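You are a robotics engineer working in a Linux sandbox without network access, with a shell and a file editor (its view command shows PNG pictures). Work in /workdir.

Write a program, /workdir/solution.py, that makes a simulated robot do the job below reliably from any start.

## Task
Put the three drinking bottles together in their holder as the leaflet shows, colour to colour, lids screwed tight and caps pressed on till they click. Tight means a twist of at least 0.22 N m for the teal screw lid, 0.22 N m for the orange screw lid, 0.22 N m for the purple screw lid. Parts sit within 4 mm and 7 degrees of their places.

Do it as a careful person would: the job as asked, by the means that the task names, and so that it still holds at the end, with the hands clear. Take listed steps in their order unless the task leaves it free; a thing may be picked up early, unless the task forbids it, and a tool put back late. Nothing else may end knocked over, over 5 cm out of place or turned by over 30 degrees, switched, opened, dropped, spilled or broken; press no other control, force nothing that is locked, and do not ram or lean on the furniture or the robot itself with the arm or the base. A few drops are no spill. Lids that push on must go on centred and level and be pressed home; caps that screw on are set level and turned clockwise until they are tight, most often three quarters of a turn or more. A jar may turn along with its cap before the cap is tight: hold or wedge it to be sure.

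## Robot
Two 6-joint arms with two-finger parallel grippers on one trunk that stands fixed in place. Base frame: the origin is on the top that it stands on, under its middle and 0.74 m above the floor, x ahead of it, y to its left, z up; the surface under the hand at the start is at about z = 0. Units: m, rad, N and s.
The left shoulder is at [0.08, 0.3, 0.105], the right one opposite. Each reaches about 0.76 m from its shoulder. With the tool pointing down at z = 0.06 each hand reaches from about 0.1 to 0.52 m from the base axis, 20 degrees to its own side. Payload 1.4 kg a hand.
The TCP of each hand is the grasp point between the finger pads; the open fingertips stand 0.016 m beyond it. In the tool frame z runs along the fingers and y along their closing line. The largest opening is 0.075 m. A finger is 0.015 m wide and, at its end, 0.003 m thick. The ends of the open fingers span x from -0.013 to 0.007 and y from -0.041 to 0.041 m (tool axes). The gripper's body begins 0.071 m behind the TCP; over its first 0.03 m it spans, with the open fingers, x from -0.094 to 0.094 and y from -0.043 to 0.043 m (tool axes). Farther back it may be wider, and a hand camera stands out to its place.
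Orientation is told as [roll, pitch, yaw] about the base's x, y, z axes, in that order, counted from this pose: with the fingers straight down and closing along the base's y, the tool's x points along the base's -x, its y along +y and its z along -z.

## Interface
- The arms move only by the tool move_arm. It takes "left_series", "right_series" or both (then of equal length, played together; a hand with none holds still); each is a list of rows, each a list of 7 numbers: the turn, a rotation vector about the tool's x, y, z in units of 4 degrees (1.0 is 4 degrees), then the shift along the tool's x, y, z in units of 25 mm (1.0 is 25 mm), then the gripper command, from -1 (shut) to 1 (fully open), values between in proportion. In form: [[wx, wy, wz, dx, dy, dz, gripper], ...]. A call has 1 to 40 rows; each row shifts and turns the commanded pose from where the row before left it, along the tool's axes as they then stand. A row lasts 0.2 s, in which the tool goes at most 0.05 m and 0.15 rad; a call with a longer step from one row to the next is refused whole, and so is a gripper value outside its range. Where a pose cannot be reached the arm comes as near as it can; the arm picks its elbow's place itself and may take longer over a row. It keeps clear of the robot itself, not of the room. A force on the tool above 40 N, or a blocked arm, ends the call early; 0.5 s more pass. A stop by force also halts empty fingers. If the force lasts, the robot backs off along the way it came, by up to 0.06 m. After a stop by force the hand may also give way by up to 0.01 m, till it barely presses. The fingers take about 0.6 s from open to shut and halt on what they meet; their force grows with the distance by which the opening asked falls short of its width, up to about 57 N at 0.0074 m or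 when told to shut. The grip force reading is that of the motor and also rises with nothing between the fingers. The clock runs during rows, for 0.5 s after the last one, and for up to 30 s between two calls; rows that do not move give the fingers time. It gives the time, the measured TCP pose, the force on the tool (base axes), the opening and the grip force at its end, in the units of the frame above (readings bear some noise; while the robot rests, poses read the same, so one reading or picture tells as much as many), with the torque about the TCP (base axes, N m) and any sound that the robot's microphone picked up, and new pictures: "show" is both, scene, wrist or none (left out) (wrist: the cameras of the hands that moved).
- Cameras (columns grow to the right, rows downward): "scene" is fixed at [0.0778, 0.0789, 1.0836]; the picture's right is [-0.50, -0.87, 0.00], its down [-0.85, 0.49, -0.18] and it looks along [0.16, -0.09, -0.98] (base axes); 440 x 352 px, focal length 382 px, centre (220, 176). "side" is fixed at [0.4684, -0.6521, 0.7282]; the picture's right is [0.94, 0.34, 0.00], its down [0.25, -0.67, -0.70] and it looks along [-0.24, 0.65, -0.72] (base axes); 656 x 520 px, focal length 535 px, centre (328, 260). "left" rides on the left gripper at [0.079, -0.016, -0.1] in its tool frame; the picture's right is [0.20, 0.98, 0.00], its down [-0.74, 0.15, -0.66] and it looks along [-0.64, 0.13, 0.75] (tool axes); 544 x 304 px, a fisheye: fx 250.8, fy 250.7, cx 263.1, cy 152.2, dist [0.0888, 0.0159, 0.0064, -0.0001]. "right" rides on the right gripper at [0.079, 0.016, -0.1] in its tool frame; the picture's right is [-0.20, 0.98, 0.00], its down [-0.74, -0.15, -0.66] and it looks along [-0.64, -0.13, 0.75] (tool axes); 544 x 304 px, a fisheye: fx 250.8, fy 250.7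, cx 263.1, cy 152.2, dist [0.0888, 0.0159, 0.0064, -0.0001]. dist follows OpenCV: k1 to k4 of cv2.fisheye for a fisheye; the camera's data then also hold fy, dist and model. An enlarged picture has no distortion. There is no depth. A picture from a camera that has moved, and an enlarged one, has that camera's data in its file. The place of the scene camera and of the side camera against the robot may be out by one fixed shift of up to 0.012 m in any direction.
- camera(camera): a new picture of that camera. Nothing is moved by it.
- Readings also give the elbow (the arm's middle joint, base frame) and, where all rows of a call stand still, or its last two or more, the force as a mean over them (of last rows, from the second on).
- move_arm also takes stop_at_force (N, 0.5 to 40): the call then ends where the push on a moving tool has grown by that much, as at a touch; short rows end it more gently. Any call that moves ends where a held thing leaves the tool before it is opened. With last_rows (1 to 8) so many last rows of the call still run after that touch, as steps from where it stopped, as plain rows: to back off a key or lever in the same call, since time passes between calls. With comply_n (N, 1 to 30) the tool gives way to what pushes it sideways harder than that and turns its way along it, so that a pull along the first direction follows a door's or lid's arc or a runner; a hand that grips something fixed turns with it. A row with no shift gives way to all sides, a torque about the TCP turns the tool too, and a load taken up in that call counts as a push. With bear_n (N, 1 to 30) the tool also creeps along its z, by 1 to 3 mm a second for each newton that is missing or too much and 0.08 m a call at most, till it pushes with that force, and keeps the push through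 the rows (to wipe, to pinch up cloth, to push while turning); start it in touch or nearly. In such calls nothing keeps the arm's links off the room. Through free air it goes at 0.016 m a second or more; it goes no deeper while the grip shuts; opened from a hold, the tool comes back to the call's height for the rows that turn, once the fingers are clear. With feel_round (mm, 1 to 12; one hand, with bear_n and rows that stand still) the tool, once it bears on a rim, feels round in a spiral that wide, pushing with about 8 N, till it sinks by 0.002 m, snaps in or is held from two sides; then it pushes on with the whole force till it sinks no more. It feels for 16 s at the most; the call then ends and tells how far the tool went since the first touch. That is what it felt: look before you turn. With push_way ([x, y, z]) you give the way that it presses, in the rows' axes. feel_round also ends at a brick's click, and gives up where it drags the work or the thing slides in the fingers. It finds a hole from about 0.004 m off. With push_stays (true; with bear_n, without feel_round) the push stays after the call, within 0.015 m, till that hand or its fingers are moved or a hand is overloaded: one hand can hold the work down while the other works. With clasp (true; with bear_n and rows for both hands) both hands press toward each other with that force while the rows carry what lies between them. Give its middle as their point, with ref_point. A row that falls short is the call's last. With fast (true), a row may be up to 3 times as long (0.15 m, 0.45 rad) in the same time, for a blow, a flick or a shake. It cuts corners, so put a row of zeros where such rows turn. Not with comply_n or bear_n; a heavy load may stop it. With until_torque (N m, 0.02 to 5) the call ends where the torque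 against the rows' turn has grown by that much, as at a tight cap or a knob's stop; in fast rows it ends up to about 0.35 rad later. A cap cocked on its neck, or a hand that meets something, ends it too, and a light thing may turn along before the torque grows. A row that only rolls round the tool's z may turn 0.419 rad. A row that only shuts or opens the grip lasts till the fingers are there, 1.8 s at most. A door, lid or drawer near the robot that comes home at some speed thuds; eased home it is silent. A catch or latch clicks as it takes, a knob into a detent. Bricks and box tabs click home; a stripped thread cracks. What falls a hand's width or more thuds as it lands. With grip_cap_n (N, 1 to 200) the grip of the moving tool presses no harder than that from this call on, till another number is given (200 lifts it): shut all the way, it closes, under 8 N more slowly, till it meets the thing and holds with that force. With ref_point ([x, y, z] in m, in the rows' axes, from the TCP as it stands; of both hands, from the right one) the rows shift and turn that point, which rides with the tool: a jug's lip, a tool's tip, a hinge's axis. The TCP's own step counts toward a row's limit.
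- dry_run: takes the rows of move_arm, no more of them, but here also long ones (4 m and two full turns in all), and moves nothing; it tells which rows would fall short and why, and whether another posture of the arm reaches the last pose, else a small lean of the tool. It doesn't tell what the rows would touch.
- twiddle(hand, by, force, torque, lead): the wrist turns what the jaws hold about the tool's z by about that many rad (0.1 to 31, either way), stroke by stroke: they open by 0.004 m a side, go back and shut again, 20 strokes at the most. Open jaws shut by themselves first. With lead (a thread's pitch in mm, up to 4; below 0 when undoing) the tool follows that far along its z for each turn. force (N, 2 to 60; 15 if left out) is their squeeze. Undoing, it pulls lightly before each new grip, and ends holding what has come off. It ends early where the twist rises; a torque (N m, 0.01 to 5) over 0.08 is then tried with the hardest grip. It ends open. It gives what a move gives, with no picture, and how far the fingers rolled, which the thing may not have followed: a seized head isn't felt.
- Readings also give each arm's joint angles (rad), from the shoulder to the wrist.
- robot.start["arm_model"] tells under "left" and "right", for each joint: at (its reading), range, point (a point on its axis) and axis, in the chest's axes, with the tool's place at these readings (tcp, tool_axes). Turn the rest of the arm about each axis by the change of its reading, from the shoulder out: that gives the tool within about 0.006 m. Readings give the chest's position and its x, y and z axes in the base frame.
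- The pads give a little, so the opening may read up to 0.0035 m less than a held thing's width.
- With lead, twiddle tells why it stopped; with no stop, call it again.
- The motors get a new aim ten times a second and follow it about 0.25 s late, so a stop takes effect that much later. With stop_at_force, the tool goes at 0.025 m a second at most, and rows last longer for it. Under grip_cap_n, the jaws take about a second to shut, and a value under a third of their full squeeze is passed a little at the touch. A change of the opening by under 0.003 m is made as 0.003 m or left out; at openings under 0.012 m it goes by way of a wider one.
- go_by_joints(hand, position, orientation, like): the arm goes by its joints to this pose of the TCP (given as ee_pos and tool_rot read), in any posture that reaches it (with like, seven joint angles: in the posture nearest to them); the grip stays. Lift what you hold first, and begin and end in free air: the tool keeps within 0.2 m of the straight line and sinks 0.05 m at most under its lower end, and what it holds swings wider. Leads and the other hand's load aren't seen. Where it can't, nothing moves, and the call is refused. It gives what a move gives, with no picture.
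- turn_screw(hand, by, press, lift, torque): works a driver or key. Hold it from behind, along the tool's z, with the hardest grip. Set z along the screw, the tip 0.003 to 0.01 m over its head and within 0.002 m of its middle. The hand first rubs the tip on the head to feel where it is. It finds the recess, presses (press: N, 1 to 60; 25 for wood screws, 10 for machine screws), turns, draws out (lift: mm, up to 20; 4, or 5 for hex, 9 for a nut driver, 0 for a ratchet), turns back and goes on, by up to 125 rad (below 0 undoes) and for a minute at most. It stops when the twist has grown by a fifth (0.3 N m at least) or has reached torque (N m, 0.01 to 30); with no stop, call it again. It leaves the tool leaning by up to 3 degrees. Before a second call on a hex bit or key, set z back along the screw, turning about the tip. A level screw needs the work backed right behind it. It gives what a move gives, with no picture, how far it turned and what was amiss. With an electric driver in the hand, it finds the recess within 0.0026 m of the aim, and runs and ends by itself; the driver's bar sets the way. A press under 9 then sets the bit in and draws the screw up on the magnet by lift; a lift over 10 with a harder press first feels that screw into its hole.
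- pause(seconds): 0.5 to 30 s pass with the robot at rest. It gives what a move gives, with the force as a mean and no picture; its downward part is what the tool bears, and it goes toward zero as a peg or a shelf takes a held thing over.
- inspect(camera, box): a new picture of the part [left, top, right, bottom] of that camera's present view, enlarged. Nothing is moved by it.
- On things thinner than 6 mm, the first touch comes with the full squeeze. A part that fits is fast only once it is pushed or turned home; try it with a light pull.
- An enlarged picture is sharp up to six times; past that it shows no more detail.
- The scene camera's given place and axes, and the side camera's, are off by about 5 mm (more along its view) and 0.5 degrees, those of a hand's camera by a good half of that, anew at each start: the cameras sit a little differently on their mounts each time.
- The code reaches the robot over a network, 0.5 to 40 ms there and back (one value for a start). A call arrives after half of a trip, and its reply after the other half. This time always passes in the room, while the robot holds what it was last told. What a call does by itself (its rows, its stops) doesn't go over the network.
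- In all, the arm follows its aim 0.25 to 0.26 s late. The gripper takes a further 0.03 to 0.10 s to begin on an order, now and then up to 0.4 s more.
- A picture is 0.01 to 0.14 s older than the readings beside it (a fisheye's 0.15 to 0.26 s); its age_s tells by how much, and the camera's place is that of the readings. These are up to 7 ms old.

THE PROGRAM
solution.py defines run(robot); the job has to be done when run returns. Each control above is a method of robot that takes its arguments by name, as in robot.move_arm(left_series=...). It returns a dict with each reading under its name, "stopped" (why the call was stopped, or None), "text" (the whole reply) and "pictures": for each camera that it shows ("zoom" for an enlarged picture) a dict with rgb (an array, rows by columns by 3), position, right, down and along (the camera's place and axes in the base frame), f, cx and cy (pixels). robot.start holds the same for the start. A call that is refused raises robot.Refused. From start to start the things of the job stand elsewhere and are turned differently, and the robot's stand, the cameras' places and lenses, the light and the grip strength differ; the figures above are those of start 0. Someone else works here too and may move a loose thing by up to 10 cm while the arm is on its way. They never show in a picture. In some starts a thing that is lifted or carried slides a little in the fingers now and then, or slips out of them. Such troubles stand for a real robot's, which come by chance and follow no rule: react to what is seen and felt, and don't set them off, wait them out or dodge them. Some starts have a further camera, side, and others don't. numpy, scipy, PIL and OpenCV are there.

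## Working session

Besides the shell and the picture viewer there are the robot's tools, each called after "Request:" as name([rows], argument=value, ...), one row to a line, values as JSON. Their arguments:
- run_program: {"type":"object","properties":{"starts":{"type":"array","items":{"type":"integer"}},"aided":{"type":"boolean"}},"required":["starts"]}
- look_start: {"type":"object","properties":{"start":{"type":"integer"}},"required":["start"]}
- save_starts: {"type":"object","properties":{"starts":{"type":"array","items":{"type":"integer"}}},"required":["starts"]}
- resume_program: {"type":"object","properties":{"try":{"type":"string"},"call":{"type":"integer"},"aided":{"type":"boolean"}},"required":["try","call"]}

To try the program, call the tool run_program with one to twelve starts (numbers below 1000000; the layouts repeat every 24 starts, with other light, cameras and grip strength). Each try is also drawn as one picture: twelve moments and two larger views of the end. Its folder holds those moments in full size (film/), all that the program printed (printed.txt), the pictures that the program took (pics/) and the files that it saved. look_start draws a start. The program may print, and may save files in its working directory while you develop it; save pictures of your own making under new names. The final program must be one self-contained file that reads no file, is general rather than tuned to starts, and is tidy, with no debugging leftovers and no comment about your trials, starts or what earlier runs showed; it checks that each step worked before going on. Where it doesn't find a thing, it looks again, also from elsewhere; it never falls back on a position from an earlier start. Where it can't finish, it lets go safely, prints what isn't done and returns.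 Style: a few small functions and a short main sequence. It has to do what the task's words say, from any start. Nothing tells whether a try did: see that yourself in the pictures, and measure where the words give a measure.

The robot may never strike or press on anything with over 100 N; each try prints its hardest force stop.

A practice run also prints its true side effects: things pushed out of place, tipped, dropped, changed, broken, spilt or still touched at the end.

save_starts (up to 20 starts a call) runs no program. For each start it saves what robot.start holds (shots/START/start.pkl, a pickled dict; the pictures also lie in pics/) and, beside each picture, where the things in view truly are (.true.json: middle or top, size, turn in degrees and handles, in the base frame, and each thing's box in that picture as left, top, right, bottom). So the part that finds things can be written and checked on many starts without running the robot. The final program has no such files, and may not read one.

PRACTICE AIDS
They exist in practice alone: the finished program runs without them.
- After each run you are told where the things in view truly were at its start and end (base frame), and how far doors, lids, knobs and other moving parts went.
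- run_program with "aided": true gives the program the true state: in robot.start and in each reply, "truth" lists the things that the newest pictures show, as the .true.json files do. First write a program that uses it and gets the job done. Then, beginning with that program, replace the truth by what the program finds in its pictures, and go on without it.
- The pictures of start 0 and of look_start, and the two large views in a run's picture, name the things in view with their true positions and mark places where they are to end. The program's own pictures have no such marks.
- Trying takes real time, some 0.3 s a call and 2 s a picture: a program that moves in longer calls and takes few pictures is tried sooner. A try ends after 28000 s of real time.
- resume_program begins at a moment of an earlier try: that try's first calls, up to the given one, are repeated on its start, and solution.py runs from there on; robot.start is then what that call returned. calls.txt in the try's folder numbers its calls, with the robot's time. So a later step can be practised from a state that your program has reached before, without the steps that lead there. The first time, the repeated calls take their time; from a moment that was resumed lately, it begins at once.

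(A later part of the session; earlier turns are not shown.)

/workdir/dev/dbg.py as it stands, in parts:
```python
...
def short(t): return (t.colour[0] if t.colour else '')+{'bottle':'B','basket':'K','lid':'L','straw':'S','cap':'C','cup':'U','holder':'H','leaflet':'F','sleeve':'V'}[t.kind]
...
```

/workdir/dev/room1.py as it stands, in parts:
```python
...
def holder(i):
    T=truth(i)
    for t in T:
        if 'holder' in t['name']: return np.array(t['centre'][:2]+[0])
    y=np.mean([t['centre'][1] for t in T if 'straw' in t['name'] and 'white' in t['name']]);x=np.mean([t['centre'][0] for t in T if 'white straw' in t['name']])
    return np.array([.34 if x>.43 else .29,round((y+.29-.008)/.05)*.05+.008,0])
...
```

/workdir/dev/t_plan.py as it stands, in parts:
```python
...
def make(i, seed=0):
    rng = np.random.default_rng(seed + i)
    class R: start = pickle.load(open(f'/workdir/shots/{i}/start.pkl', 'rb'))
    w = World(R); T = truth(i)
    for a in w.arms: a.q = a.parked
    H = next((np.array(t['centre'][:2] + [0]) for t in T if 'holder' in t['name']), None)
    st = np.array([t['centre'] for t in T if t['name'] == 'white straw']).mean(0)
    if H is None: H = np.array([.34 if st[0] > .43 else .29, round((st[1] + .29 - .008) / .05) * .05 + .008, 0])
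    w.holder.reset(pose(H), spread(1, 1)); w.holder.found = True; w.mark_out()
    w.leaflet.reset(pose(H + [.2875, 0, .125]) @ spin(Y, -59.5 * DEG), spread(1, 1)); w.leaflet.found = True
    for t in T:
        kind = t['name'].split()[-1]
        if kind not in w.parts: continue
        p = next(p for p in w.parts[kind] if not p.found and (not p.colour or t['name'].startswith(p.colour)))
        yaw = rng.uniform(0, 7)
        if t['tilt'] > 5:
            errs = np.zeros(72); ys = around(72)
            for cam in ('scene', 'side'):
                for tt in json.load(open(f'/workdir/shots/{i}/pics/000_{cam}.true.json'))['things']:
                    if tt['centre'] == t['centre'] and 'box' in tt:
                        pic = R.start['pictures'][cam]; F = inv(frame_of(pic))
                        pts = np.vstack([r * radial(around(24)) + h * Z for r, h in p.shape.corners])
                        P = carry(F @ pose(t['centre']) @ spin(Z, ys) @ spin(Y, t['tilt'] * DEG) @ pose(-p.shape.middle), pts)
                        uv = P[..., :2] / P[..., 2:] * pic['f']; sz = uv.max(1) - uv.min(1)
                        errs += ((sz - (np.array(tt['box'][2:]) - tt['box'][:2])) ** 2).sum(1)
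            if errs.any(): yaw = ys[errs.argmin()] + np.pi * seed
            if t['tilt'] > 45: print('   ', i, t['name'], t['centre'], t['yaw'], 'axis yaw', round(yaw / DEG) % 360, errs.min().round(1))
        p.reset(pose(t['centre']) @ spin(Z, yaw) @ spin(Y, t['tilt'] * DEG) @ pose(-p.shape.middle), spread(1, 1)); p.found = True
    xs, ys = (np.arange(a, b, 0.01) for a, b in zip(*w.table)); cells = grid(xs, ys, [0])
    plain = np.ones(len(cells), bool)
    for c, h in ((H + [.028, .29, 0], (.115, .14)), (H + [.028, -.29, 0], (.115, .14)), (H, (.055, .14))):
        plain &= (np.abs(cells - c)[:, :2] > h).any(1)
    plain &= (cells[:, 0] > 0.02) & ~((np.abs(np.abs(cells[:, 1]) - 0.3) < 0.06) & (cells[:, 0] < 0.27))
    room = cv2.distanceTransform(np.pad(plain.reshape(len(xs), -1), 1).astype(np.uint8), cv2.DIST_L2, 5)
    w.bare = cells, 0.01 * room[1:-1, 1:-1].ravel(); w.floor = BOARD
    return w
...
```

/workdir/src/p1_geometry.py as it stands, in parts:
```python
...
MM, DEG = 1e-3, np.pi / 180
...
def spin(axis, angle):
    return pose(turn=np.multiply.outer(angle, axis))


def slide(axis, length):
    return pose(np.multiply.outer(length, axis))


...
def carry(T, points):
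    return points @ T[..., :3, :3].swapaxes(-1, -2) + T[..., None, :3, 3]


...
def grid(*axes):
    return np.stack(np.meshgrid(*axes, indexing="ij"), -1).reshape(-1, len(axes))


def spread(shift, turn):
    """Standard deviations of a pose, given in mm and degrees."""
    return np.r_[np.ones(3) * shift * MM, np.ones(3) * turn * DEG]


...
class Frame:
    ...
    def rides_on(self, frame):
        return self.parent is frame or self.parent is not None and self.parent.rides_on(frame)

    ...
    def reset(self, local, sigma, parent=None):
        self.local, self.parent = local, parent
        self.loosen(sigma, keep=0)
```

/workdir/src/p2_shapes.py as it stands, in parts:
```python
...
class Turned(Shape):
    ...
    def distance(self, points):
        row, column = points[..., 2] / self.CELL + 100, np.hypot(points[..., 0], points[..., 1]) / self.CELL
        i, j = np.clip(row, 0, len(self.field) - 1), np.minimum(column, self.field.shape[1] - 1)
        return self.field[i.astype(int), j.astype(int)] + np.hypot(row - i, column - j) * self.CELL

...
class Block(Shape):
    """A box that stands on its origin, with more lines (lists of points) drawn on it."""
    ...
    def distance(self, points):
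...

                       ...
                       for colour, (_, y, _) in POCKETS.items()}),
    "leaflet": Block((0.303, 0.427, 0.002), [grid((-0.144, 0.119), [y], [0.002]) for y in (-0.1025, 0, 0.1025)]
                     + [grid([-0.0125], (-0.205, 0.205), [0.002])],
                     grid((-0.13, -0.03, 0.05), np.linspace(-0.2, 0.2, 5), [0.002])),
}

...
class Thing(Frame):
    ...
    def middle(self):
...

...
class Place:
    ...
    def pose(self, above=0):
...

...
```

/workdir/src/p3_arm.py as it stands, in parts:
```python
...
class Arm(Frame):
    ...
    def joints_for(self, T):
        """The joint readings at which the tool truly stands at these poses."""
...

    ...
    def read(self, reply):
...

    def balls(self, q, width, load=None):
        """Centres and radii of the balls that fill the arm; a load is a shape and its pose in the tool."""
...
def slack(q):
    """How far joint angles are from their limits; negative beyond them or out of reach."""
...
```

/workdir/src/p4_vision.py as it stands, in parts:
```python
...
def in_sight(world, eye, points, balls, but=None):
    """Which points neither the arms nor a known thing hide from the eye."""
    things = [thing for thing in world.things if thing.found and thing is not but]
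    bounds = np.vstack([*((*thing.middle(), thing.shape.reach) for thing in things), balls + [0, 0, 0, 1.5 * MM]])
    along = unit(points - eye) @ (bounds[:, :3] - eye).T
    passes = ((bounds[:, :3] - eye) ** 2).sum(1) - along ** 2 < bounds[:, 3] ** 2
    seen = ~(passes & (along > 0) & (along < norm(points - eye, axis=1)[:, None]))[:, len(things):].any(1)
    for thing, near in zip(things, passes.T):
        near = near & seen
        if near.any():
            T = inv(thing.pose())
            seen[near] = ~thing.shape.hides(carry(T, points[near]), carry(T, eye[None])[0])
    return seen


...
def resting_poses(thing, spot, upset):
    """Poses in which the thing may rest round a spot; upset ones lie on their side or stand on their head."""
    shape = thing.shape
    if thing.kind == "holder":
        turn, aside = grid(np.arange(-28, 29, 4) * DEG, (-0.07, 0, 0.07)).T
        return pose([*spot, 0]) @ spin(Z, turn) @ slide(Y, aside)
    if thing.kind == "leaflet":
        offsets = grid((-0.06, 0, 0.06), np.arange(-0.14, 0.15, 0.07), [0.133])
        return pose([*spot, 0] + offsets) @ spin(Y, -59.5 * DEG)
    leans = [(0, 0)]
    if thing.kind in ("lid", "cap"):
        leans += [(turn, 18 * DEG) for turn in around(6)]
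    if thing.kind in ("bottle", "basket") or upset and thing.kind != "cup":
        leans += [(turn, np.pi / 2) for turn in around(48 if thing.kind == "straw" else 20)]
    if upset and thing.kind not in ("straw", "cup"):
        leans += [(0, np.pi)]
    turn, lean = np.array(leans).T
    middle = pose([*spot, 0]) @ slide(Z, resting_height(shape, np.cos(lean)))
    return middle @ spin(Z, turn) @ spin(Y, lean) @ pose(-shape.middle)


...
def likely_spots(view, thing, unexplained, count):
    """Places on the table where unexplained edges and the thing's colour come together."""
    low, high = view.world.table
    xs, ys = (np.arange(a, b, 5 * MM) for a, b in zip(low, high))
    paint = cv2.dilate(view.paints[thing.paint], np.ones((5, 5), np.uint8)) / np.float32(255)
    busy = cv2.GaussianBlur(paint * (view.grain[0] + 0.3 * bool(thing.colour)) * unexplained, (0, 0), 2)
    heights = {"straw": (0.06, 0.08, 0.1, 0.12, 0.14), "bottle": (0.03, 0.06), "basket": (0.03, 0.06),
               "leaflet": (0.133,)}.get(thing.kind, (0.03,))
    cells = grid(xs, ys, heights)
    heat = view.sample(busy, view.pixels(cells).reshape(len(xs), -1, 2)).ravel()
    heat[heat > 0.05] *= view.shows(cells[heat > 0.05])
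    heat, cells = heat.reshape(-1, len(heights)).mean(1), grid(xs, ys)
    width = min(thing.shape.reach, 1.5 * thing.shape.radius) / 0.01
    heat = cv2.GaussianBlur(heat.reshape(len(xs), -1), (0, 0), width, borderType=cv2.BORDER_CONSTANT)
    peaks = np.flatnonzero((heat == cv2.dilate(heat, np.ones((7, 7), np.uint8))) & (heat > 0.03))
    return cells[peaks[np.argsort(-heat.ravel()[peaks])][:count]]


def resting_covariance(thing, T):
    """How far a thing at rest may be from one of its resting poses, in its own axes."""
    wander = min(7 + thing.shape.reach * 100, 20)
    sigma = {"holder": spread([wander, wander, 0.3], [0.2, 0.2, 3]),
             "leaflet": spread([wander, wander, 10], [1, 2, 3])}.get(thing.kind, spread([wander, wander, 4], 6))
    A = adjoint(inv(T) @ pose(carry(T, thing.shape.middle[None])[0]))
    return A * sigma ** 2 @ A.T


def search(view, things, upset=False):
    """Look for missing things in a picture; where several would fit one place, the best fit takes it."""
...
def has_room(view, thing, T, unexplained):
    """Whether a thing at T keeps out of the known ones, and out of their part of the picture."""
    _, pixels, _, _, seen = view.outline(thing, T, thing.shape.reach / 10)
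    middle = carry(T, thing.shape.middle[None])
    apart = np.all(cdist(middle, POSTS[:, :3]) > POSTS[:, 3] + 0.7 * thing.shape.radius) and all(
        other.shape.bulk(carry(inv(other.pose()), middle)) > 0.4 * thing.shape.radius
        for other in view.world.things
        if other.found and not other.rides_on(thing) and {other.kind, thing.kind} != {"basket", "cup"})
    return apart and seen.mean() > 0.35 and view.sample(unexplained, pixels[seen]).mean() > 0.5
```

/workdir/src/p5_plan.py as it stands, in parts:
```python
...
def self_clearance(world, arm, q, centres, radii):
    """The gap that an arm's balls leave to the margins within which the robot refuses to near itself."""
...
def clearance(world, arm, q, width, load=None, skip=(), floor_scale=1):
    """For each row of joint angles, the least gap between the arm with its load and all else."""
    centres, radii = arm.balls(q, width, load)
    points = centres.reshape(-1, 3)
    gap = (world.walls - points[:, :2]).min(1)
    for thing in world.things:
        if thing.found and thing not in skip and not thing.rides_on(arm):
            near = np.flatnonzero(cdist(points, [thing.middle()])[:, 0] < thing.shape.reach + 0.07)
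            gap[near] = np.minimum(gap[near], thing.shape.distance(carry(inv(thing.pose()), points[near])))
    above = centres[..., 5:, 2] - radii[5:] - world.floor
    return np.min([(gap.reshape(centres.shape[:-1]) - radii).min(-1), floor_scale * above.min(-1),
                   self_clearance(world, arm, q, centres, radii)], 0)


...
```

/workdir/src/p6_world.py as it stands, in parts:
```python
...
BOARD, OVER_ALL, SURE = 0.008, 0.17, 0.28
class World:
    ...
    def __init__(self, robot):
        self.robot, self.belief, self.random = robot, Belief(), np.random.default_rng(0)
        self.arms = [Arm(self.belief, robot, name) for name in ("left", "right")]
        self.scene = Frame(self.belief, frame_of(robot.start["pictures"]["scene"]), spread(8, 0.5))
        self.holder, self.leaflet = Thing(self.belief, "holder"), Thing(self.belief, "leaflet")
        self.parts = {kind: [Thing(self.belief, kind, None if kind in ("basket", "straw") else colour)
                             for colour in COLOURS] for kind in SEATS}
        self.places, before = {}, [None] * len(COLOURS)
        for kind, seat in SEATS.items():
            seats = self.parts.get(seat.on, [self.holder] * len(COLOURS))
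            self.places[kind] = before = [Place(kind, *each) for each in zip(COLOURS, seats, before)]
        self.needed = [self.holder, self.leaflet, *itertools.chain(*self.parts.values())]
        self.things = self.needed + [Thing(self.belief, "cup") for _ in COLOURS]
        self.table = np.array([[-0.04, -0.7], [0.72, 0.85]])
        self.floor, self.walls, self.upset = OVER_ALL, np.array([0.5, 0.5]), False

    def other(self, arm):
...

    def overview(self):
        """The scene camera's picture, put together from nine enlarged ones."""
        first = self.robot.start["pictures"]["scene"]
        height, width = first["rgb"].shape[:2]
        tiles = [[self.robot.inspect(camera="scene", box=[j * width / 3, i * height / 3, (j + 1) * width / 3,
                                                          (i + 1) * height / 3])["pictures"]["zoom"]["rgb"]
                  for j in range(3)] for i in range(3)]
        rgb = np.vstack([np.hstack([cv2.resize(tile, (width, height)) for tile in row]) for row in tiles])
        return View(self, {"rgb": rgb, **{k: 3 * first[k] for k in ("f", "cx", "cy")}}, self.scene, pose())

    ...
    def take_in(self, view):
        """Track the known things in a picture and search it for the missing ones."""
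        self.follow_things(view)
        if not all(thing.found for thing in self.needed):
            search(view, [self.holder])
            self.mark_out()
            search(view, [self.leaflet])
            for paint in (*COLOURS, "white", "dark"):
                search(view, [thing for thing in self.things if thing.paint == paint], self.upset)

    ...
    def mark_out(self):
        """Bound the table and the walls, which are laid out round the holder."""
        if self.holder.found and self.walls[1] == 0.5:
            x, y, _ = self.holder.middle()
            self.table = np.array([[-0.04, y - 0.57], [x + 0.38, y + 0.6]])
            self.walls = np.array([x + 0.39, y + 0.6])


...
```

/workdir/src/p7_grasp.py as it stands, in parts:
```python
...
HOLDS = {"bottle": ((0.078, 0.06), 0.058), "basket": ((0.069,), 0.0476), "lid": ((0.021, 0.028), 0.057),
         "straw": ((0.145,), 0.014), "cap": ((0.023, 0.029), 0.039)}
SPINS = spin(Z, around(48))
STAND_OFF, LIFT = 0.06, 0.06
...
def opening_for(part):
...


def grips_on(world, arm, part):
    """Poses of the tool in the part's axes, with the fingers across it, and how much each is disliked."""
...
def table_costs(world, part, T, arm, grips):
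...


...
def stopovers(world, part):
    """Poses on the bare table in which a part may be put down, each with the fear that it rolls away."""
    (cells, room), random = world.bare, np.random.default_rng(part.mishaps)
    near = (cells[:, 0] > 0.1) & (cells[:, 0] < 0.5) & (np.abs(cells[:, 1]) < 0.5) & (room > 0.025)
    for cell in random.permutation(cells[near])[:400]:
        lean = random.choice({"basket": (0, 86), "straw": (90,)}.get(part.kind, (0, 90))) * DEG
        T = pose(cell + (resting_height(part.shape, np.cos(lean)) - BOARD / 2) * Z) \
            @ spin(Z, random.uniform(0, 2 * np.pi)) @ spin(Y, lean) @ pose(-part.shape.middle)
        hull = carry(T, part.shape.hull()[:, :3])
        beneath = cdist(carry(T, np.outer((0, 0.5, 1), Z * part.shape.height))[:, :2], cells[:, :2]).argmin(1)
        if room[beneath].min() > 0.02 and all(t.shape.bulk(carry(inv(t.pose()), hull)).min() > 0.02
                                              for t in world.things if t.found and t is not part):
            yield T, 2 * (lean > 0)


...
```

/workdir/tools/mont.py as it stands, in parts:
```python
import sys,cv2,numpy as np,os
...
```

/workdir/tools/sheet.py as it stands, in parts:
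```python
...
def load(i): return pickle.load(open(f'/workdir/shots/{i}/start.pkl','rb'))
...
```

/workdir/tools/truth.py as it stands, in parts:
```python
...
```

View /workdir/view/m.png

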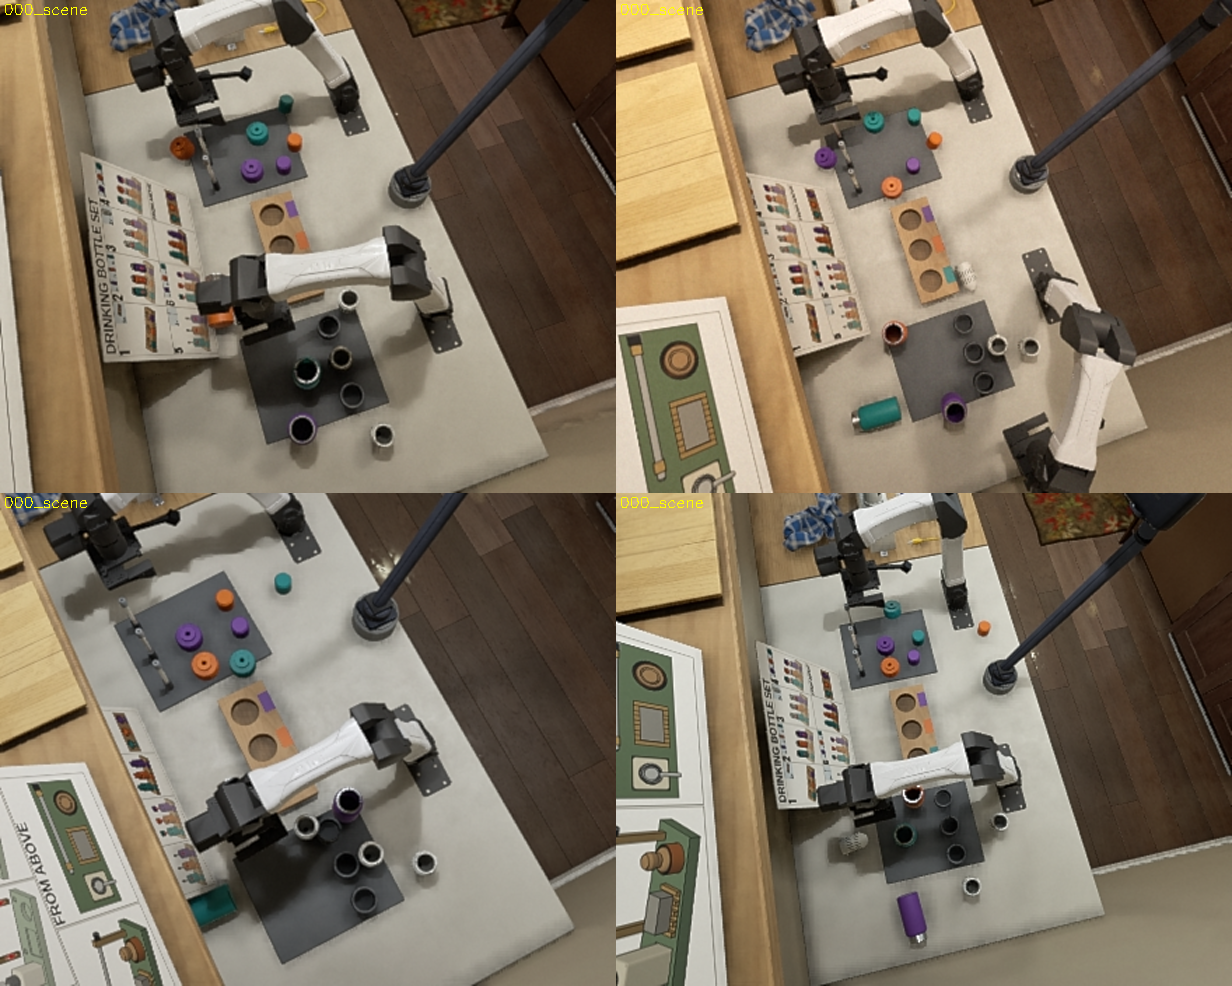

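```bash
cd /workdir && python - <<'E'
import json,numpy as np,pickle
L={2:[(33,0),(122,490)],4:[(81,0),(219,490)],10:[(15,27),(230,492)],19:[(121,0),(174,492)]}
for i,pts in L.items():
    p=pickle.load(open(f'shots/{i}/start.pkl','rb'))['pictures']['scene']
    out=[]
    for u,v in pts:
        d=np.array(p['along'])+np.array(p['right'])*(u/1.4-p['cx'])/p['f']+np.array(p['down'])*(v/1.4-p['cy'])/p['f']
        out.append([round(p['position'][0]+d[0]/d[2]*(z-p['position'][2]),3) for z in (0,.4,.5,.6,.7,.8,.9)])
    print(i,out)
E
python - <<'E'
exec(open('/workdir/dev/t_plan.py').read().split("if __name__")[0])
for i in (2,4,10,19): print(i, make(i).holder.middle())
E
python tools/mont.py view/m.png 2 0.8 shots/2/pics/000_side.png shots/9/pics/000_side.png shots/10/pics/000_side.png shots/11/pics/000_side.png
```

```text
2 [[np.float64(0.847), np.float64(0.682), np.float64(0.641), np.float64(0.599), np.float64(0.558), np.float64(0.517), np.float64(0.476)], [np.float64(0.819), np.float64(0.664), np.float64(0.626), np.float64(0.587), np.float64(0.549), np.float64(0.51), np.float64(0.472)]]
4 [[np.float64(0.749), np.float64(0.626), np.float64(0.596), np.float64(0.565), np.float64(0.534), np.float64(0.504), np.float64(0.473)], [np.float64(0.731), np.float64(0.615), np.float64(0.586), np.float64(0.557), np.float64(0.528), np.float64(0.499), np.float64(0.47)]]
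10 [[np.float64(0.634), np.float64(0.571), np.float64(0.555), np.float64(0.54), np.float64(0.524), np.float64(0.508), np.float64(0.493)], [np.float64(0.613), np.float64(0.556), np.float64(0.542), np.float64(0.528), np.float64(0.514), np.float64(0.5), np.float64(0.485)]]
19 [[np.float64(0.733), np.float64(0.591), np.float64(0.556), np.float64(0.52), np.float64(0.485), np.float64(0.45), np.float64(0.414)], [np.float64(0.75), np.float64(0.602), np.float64(0.565), np.float64(0.528), np.float64(0.491), np.float64(0.454), np.float64(0.417)]]
    2 orange drinking bottle [0.525, 0.138, 0.029] 174.0 axis yaw 262 6.0
2 [0.34 0.06 0.02]
    4 white fruit basket [0.255, 0.214, 0.021] 1.0 axis yaw 272 1.5
    4 teal drinking bottle [0.581, 0.463, 0.029] -93.0 axis yaw 358 0.2
4 [0.34 0.11 0.02]
    10 orange drinking bottle [0.448, 0.246, 0.029] -1.0 axis yaw 88 0.2
    10 teal drinking bottle [0.592, 0.399, 0.029] 78.0 axis yaw 232 370.8
10 [0.34 0.16 0.02]
    19 white fruit basket [0.52, 0.386, 0.022] 51.0 axis yaw 328 2.8
    19 purple drinking bottle [0.403, 0.604, 0.029] 4.0 axis yaw 68 114.0
19 [0.29 0.11 0.02]
```

View /workdir/view/m.png

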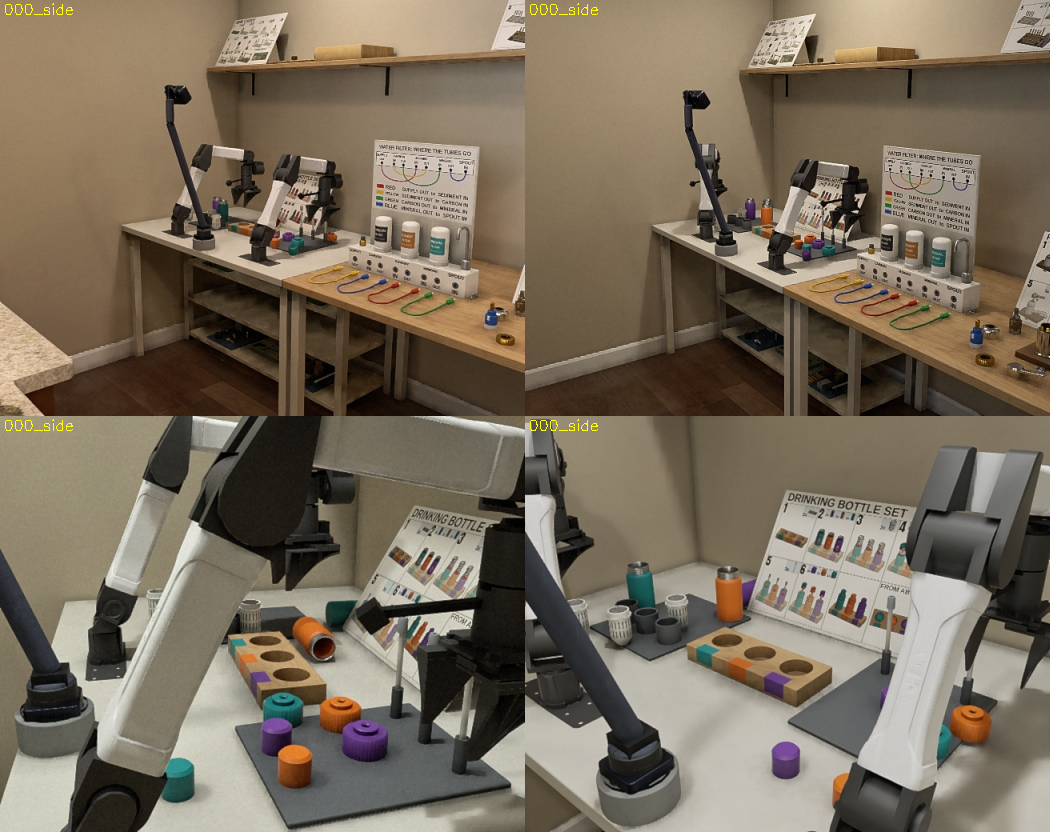

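```bash
cd /workdir && python - <<'E'
import re
def sub(f,a,b):
    s=open(f).read(); assert s.count(a)==1,(f,a,s.count(a)); open(f,'w').write(s.replace(a,b))
sub('src/p2_shapes.py','''    "leaflet": Block((0.303, 0.427, 0.002), [grid((-0.144, 0.119), [y], [0.002]) for y in (-0.1025, 0, 0.1025)]
                     + [grid([-0.0125], (-0.205, 0.205), [0.002])],
                     grid((-0.13, -0.03, 0.05), np.linspace(-0.2, 0.2, 5), [0.002])),
''','''    "leaflet": Block((0.305, 0.43, 0.004), [], None),
''')
sub('src/p4_vision.py','''    if thing.kind == "leaflet":
        offsets = grid((-0.06, 0, 0.06), np.arange(-0.14, 0.15, 0.07), [0.133])
        return pose([*spot, 0] + offsets) @ spin(Y, -59.5 * DEG)
''','')
sub('src/p4_vision.py','''    heights = {"straw": (0.06, 0.08, 0.1, 0.12, 0.14), "bottle": (0.03, 0.06), "basket": (0.03, 0.06),
               "leaflet": (0.133,)}.get(thing.kind, (0.03,))
''','''    heights = {"straw": (0.06, 0.08, 0.1, 0.12, 0.14), "bottle": (0.03, 0.06),
               "basket": (0.03, 0.06)}.get(thing.kind, (0.03,))
''')
sub('src/p4_vision.py','''    sigma = {"holder": spread([wander, wander, 0.3], [0.2, 0.2, 3]),
             "leaflet": spread([wander, wander, 10], [1, 2, 3])}.get(thing.kind, spread([wander, wander, 4], 6))
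''','''    sigma = spread([wander, wander, 0.3], [0.2, 0.2, 3]) if thing.kind == "holder" else spread([wander, wander, 4], 6)
''')
sub('src/p4_vision.py','''    """Which points neither the arms nor a known thing hide from the eye."""
    things = [thing for thing in world.things if thing.found and thing is not but]
''','''    """Which points neither the arms, the shelf nor a known thing hide from the eye."""
    things = [thing for thing in world.obstacles() if thing is not but]
''')
sub('src/p4_vision.py','''    for thing, near in zip(things, passes.T):
''','''    if eye[2] > world.shelf[2]:
        seen &= np.cross(world.shelf - eye, points - eye)[:, 1] > 0
    for thing, near in zip(things, passes.T):
''')
sub('src/p4_vision.py','''        for other in view.world.things
        if other.found and not other.rides_on(thing) and {other.kind, thing.kind} != {"basket", "cup"})''','''        for other in view.world.obstacles() if not other.rides_on(thing) and {other.kind, thing.kind} != {"basket", "cup"})''')
sub('src/p5_plan.py','''    for thing in world.things:
        if thing.found and thing not in skip and not thing.rides_on(arm):''','''    for thing in world.obstacles():
        if thing not in skip and not thing.rides_on(arm):''')
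sub('src/p6_world.py','[self.holder, self.leaflet, *itertools','[self.holder, *itertools')
sub('src/p6_world.py','''        self.floor, self.walls, self.upset = OVER_ALL, np.array([0.5, 0.5]), False
''','''        self.floor, self.walls, self.shelf, self.upset = OVER_ALL, np.array([0.5, 0.5]), np.array([1, 0, 2]), False
''')
sub('src/p6_world.py','''    def overview(self):''','''    def obstacles(self):
        return [thing for thing in (*self.things, self.leaflet) if thing.found]

    def overview(self):''')
sub('src/p6_world.py','''            search(view, [self.leaflet])
''','')
sub('src/p6_world.py','''        """Bound the table and the walls, which are laid out round the holder."""
        if self.holder.found and self.walls[1] == 0.5:
            x, y, _ = self.holder.middle()
            self.table = np.array([[-0.04, y - 0.57], [x + 0.38, y + 0.6]])
            self.walls = np.array([x + 0.39, y + 0.6])
''','''        """The workplace is laid out round the holder: the table, the walls, the shelf's edge and the leaflet."""
        if self.holder.found and not self.leaflet.found:
            x, y, _ = self.holder.middle()
            self.table = np.array([[-0.04, y - 0.57], [x + 0.38, y + 0.6]])
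            self.walls, self.shelf = np.array([x + 0.39, y + 0.6]), np.array([x + 0.155, 0, 0.81])
            self.leaflet.reset(pose([x + 0.284, y, 0.126]) @ spin(Y, -59.6 * DEG), spread(0, 0))
            self.leaflet.found = True
''')
sub('src/p7_grasp.py','for t in world.things if t.found and t is not part)','for t in world.obstacles() if t is not part)')
sub('dev/t_plan.py',"    w.leaflet.reset(pose(H + [.2875, 0, .125]) @ spin(Y, -59.5 * DEG), spread(1, 1)); w.leaflet.found = True\n",'')
E
python - <<'E'
import numpy as np
eye=np.array([.41,.48,1.4]);shelf=np.array([.5,0,.81])
for p in ([.5,0,0],[.7,0,0]): print(np.cross(shelf-eye,np.array([p])-eye)[:,1])
E
cat dev/t_reach.py; sed -n 60,100p dev/t_plan.py
```

```text
[0.0729]
[-0.0451]
from t_plan import *
for i in range(24):
    if not os.path.exists(f'/workdir/shots/{i}/start.pkl'): continue
    w = make(i); out = ''
    for kind, parts in w.parts.items():
        for p in parts:
            if not p.found: out += f' missing {short(p)}'; continue
            n = []
            for arm in w.arms:
                g, c = grips_on(w, arm, p); cs = table_costs(w, p, p.pose(), arm, g)
                n.append((int(np.isfinite(cs).sum()), round(float(cs.min()), 1)))
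            if n[0][0] + n[1][0] < 25: out += f' {short(p)}{p.middle().round(3)}{n}'
    print(i, out, flush=True)
            tilt = np.degrees(np.arctan2(inv(part.local)[0, 2] ** 2 + inv(part.local)[1, 2] ** 2, -inv(part.local)[2, 2]))
            if np.isfinite(costs.min()):
                out += f' {short(part)}{arm.name[0]}{costs.min():.1f}'
                part.reset(place.local, spread(0, 0), place.seat); place.done = True; arm.load = None
                if kind == 'straw': part.shape = SHAPES['straw']
                if kind == 'lid':
                    try: a, s = plan_stroke(w, part); out += f'[{a.name[0]}{len(s)}]'
                    except Trouble: out += '[**]'
            else:
                g = inv(part.local)[None]
                c, _, T = plan_stopover(w, part, place, lambda T: Plan(table_costs(w, part, T, arm, g).min(), arm, part, g))
                if T is None: out += ' **nostop'; place.done = True; part.lose = 1; arm.load = None; part.found = False; continue
                out += f' ({short(part)}{arm.name[0]} via {T[:2, 3]} z{T[2, 2]:.0f} {c:.1f})'
                part.reset(T, spread(0, 0)); arm.load = None
    print(out, f'{time.time() - t0:.0f}s', flush=True)
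```

```bash
cd /workdir && python - <<'E'
s=open('dev/t_plan.py').read()
a=s.index("            errs = np.zeros(72)"); b=s.index("        p.reset(pose(t['centre'])")
s=s[:a]+"            if t['tilt'] > 45: yaw = (t['yaw'] + 90) * DEG + np.pi * seed\n"+s[b:]
open('dev/t_plan.py','w').write(s)
E
cat > dev/t_why.py <<'E'
from t_plan import *
def why(w,p,arm,heights):
    height, tilt, back = grid(heights, np.arange(-150, 151, 10) * DEG, (0, 6 * MM)).T
    grips = slide(Z, height) @ spin(Y, np.pi - tilt) @ slide(Z, -back)
    hand = arm.links[-1][1]
    free = (p.shape.distance(carry(grips, hand[:, :3])) - hand[:, 3]).min(1) > 8 * MM
    grips,height,tilt,back=grips[free],height[free],tilt[free],back[free]
    tool=(p.pose()@SPINS)[:,None]@grips
    q = arm.joints_for(np.array([tool, tool @ slide(Z, -STAND_OFF), slide(Z, LIFT / 2) @ tool, slide(Z, LIFT) @ tool]))
    room=slack(q).min(0)
    low=tool[..., 2, 3] - np.abs(tool[..., 2, 1]) * opening_for(p) / 2
    able=(room>0.0)&(low>0.002)
    print('  ',arm.name,'reach',(slack(q[0])>0).sum(),'reach all',(room>0).sum(),'not low',able.sum())
    if not able.any(): return
    Q=q[:,able]; centres,radii=arm.balls(Q,opening_for(p))
    G={'floor':(centres[...,5:,2]-radii[5:]).min(-1).min(0),'self':self_clearance(w,arm,Q,centres,radii).min(0)}
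    pts=centres.reshape(-1,3)
    G['wall']=((w.walls-pts[:,:2]).min(1).reshape(centres.shape[:-1])-radii).min(-1).min(0)
    for t in w.obstacles():
        if t is not p:
            g=(t.shape.distance(carry(inv(t.pose()),pts)).reshape(centres.shape[:-1])-radii).min(-1).min(0)
            if g.min()<0.01: G[short(t)+str(w.things.index(t) if t in w.things else '')]=g
    m=np.min(list(G.values()),0); idx=np.argwhere(able)
    for k in np.argsort(-m)[:4]:
        s,g=idx[k]
        print(f'      h{height[g]*1000:.0f} tilt{tilt[g]/DEG:.0f} back{back[g]*1000:.0f} z',tool[s,g,:3,2],f'room{room[s,g]:.2f}',{n:round(v[k]*1000) for n,v in G.items() if v[k]<0.012})
for i in map(int,sys.argv[1:]):
  for seed in (0,1):
    w=make(i,seed)
    for kind, parts in w.parts.items():
        for p in parts:
            if not p.found or seed and p.pose()[2,2]>.5: continue
            n=sum(np.isfinite(table_costs(w,p,p.pose(),a,grips_on(w,a,p)[0])).sum() for a in w.arms)
            if n<3:
                print(i,seed,short(p),p.middle().round(3),'axis',p.pose()[:3,2],n)
                for a in w.arms:
                    if (p.middle()[1]*a.side>-0.1): why(w,p,a,{'bottle':(.02,.04,.06,.078,.107),'basket':(.03,.045,.069)}.get(kind,HOLDS[kind][0]))
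E
export OMP_NUM_THREADS=1 OPENBLAS_NUM_THREADS=1; cd dev; (python t_why.py 0 1 2 3 4 7 8 10 11 > /tmp/a.txt & python t_why.py 13 14 15 16 18 19 21 >/tmp/b.txt; wait); cat /tmp/a.txt /tmp/b.txt
```

```text
1 0 tB [0.59 0.4  0.03] axis [ 0.99 -0.12  0.  ] 0
   left reach 1001 reach all 814 not low 460
      h20 tilt120 back6 z [ 0.45 -0.44 -0.78] room0.36 {'floor': 2, 'oB2': 5, 'F': 10}
      h20 tilt130 back6 z [ 0.6  -0.41 -0.69] room0.60 {'floor': 2, 'oB2': -2, 'F': 10}
      h20 tilt130 back6 z [ 0.59 -0.5  -0.64] room0.49 {'floor': -2, 'oB2': 3, 'pB3': 8}
      h20 tilt120 back6 z [ 0.46 -0.34 -0.82] room0.45 {'floor': 6, 'oB2': -2, 'F': 8}
1 1 tB [0.59 0.4  0.03] axis [-0.99  0.12  0.  ] 0
   left reach 1413 reach all 1103 not low 648
      h107 tilt-60 back6 z [ 0.46 -0.34 -0.82] room0.49 {'floor': 6, 'oB2': 3}
      h107 tilt-50 back6 z [ 0.6  -0.41 -0.69] room0.59 {'floor': 2, 'oB2': 5}
      h107 tilt-60 back6 z [ 0.45 -0.44 -0.78] room0.40 {'floor': 2, 'oB2': 10}
      h107 tilt-50 back6 z [ 0.61 -0.32 -0.73] room0.71 {'floor': 6, 'oB2': 2}
2 0 oB [0.53 0.14 0.03] axis [-0.1  -0.99  0.  ] 0
   left reach 2051 reach all 1699 not low 934
      h107 tilt140 back6 z [ 0.13 -0.78 -0.61] room0.44 {'floor': 7, 'F': 3}
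      h107 tilt-80 back6 z [ 0.33  0.14 -0.93] room0.06 {'floor': 6, 'F': 3}
      h107 tilt80 back6 z [ 0.33  0.14 -0.93] room0.20 {'floor': 6, 'F': 3}
      h107 tilt130 back6 z [ 0.18 -0.67 -0.73] room0.56 {'floor': 6, 'F': 3}
2 1 oB [0.53 0.14 0.03] axis [0.1  0.99 0.  ] 0
   left reach 2194 reach all 1787 not low 995
      h20 tilt90 back6 z [ 0.44 -0.05 -0.9 ] room0.18 {'floor': 2, 'F': 5}
      h20 tilt-90 back6 z [ 0.44 -0.05 -0.9 ] room0.64 {'floor': 2, 'F': 5}
      h40 tilt-90 back6 z [ 0.44 -0.05 -0.9 ] room0.67 {'floor': 2, 'F': 3}
      h40 tilt90 back6 z [ 0.44 -0.05 -0.9 ] room0.23 {'floor': 2, 'F': 3}
4 0 K [0.26 0.21 0.02] axis [-0.02  1.    0.07] 0
   left reach 2021 reach all 1225 not low 948
      h69 tilt80 back6 z [-0.31 -0.11 -0.94] room0.07 {'floor': 2, 'H0': -2}
      h69 tilt70 back6 z [-0.3  -0.28 -0.91] room0.10 {'floor': 1, 'H0': -2}
      h69 tilt80 back6 z [-0.19 -0.11 -0.98] room0.16 {'floor': 6, 'H0': -3}
      h69 tilt90 back6 z [-0.07  0.07 -1.  ] room0.22 {'floor': 11, 'H0': -3}
4 1 K [0.26 0.21 0.02] axis [ 0.02 -1.    0.07] 0
   left reach 1524 reach all 990 not low 823
      h69 tilt90 back6 z [ 0.44 -0.05 -0.89] room0.35 {'floor': -2, 'H0': -4}
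      h69 tilt80 back6 z [ 0.43  0.12 -0.89] room0.47 {'floor': -3, 'H0': -4}
      h69 tilt130 back6 z [ 0.35 -0.68 -0.64] room0.02 {'floor': -3, 'H0': -4, 'K5': 11}
      h69 tilt100 back6 z [ 0.44 -0.23 -0.87] room0.24 {'floor': -3, 'H0': -4}
7 0 K [0.2  0.3  0.02] axis [ 0.03 -1.    0.07] 0
   left reach 2673 reach all 1414 not low 833
      h69 tilt80 back6 z [ 0.31  0.12 -0.94] room0.24 {'floor': 2, 'self': -1, 'H0': 0}
      h69 tilt80 back6 z [ 0.19  0.11 -0.98] room0.27 {'floor': 6, 'self': 9, 'H0': -1}
      h69 tilt90 back6 z [ 0.2  -0.06 -0.98] room0.26 {'floor': 6, 'self': -1, 'H0': -1}
      h30 tilt-90 back6 z [ 0.07 -0.07 -1.  ] room0.22 {'floor': 8, 'self': 0, 'H0': -1}
7 1 K [0.2  0.3  0.02] axis [-0.03  1.    0.07] 0
   left reach 2793 reach all 1474 not low 853
      h69 tilt70 back6 z [ 0.19 -0.27 -0.94] room0.24 {'floor': 5, 'self': 6, 'H0': 1}
      h69 tilt70 back6 z [ 0.31 -0.27 -0.91] room0.25 {'floor': 1, 'self': 2, 'H0': 2}
      h69 tilt60 back6 z [ 0.29 -0.43 -0.85] room0.22 {'floor': 1, 'self': 9, 'H0': 2}
      h69 tilt60 back6 z [ 0.18 -0.43 -0.88] room0.20 {'floor': 5, 'H0': 1}
10 0 tB [0.59 0.4  0.03] axis [-0.98  0.21  0.  ] 0
   left reach 1464 reach all 1104 not low 638
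      h107 tilt-40 back6 z [ 0.74 -0.2  -0.64] room0.79 {}
      h107 tilt-50 back6 z [ 0.62 -0.18 -0.76] room0.89 {}
      h107 tilt-60 back6 z [ 0.48 -0.16 -0.86] room0.59 {}
      h107 tilt-70 back6 z [ 0.32 -0.13 -0.94] room0.23 {}
10 1 tB [0.59 0.4  0.03] axis [ 0.98 -0.21  0.  ] 0
   left reach 998 reach all 805 not low 451
      h20 tilt140 back6 z [ 0.71 -0.36 -0.61] room0.59 {'floor': 7, 'F': 9}
      h20 tilt140 back6 z [ 0.72 -0.28 -0.63] room0.69 {'floor': 11, 'F': 6}
      h20 tilt130 back6 z [ 0.58 -0.37 -0.73] room0.67 {'floor': 6, 'F': 8}
      h20 tilt130 back6 z [ 0.6  -0.28 -0.75] room0.78 {'floor': 11, 'F': 6}
11 0 pB [0.59 0.34 0.03] axis [-0.99  0.12  0.  ] 0
   left reach 1381 reach all 1112 not low 658
      h107 tilt-70 back6 z [ 0.3  -0.34 -0.89] room0.24 {'floor': 5, 'oB2': 5}
      h107 tilt-70 back0 z [ 0.32 -0.22 -0.92] room0.33 {'floor': 4, 'oB2': 2, 'F': 10}
      h107 tilt-70 back6 z [ 0.29 -0.45 -0.84] room0.15 {'floor': 1, 'oB2': 11}
      h107 tilt-70 back6 z [ 0.32 -0.22 -0.92] room0.31 {'floor': 10, 'oB2': 1}
11 1 pB [0.59 0.34 0.03] axis [ 0.99 -0.12  0.  ] 0
   left reach 1026 reach all 853 not low 489
      h20 tilt120 back6 z [ 0.46 -0.34 -0.82] room0.58 {'floor': 5, 'oB2': 6, 'F': 10}
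      h20 tilt110 back6 z [ 0.3  -0.34 -0.89] room0.17 {'floor': 5, 'F': 4}
      h20 tilt110 back6 z [ 0.32 -0.22 -0.92] room0.25 {'floor': 10, 'F': 3}
      h20 tilt110 back6 z [ 0.33 -0.1  -0.94] room0.32 {'oB2': 7, 'F': 2}
13 0 pB [0.58 0.41 0.03] axis [ 0.99 -0.14  0.  ] 0
   left reach 1005 reach all 820 not low 466
      h107 tilt130 back0 z [ 0.6  -0.33 -0.73] room0.12 {'floor': 2, 'tB1': 0}
      h107 tilt130 back6 z [ 0.6  -0.33 -0.73] room0.14 {'floor': 6, 'tB1': -1}
      h78 tilt130 back6 z [ 0.58 -0.51 -0.64] room0.28 {'floor': -2, 'tB1': 1}
      h78 tilt120 back6 z [ 0.49 -0.13 -0.86] room0.12 {'tB1': -4}
13 1 pB [0.58 0.41 0.03] axis [-0.99  0.14  0.  ] 0
   left reach 1417 reach all 1110 not low 656
      h20 tilt-50 back6 z [ 0.59 -0.42 -0.69] room0.19 {'floor': 2, 'tB1': 0}
      h20 tilt-60 back6 z [ 0.5  -0.01 -0.86] room0.02 {'tB1': -2, 'F': 3}
      h20 tilt-50 back6 z [ 0.58 -0.51 -0.64] room0.01 {'floor': -2, 'tB1': 9}
      h20 tilt-50 back0 z [ 0.59 -0.42 -0.69] room0.18 {'floor': -2, 'tB1': -1}
15 0 tC [ 0.15 -0.32  0.02] axis [0. 0. 1.] 0
   right reach 2117 reach all 1206 not low 1206
      h29 tilt-10 back6 z [-0.12  0.12 -0.98] room0.10 {'self': -6}
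      h29 tilt-30 back6 z [-0.35  0.36 -0.87] room0.01 {'self': -7, 'pC15': 1}
      h23 tilt-30 back6 z [-0.35  0.36 -0.87] room0.04 {'floor': 12, 'self': -7, 'pC15': -5}
      h23 tilt-10 back6 z [-0.1   0.14 -0.98] room0.12 {'self': -8}
16 0 K [0.59 0.54 0.02] axis [ 1.   -0.05  0.07] 1
   left reach 675 reach all 500 not low 189
      h69 tilt130 back6 z [ 0.7   0.01 -0.72] room0.29 {'floor': 11}
      h69 tilt130 back0 z [ 0.7   0.01 -0.72] room0.25 {'floor': 6}
      h69 tilt130 back6 z [ 0.7   0.11 -0.7 ] room0.47 {'floor': 6, 'tB1': 10}
      h45 tilt130 back6 z [ 0.68 -0.19 -0.7 ] room0.13 {'floor': 4, 'tB1': 9}
16 1 K [0.59 0.54 0.02] axis [-1.    0.05  0.07] 0
   left reach 1481 reach all 1155 not low 349
      h69 tilt-50 back6 z [ 0.58 -0.18 -0.79] room0.09 {'floor': 6, 'tB1': 5}
      h30 tilt-50 back6 z [ 0.59  0.02 -0.81] room0.07 {'floor': 8, 'tB1': 3}
      h30 tilt-50 back0 z [ 0.59  0.02 -0.81] room0.04 {'floor': 3, 'tB1': 6}
      h30 tilt-40 back6 z [ 0.71 -0.16 -0.68] room0.34 {'floor': 3, 'tB1': 2}
21 0 oB [0.59 0.19 0.03] axis [-1.    0.03  0.  ] 0
   left reach 1394 reach all 1097 not low 631
      h107 tilt-60 back6 z [ 0.51  0.37 -0.78] room0.56 {'floor': 2, 'tB1': 4, 'F': 5}
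      h20 tilt-60 back6 z [ 0.49 -0.4  -0.78] room0.15 {'floor': 2, 'tB1': 0}
      h107 tilt-50 back6 z [ 0.65  0.32 -0.69] room0.67 {'floor': 2, 'tB1': 0, 'K6': 0}
      h107 tilt-60 back6 z [ 0.51  0.26 -0.82] room0.60 {'floor': 6, 'tB1': -1, 'F': 10}
21 1 oB [0.59 0.19 0.03] axis [ 1.   -0.03  0.  ] 0
   left reach 986 reach all 813 not low 446
      h78 tilt120 back6 z [ 0.5  -0.07 -0.86] room0.11 {'tB1': -4, 'F': 9}
      h78 tilt120 back6 z [ 0.48 -0.5  -0.72] room0.47 {'floor': -2, 'tB1': -5}
      h78 tilt120 back6 z [ 0.49 -0.19 -0.85] room0.22 {'floor': 11, 'tB1': -5}
      h60 tilt110 back6 z [ 0.32 -0.63 -0.71] room0.12 {'floor': -6, 'tB1': 1, 'pB3': 11}
```

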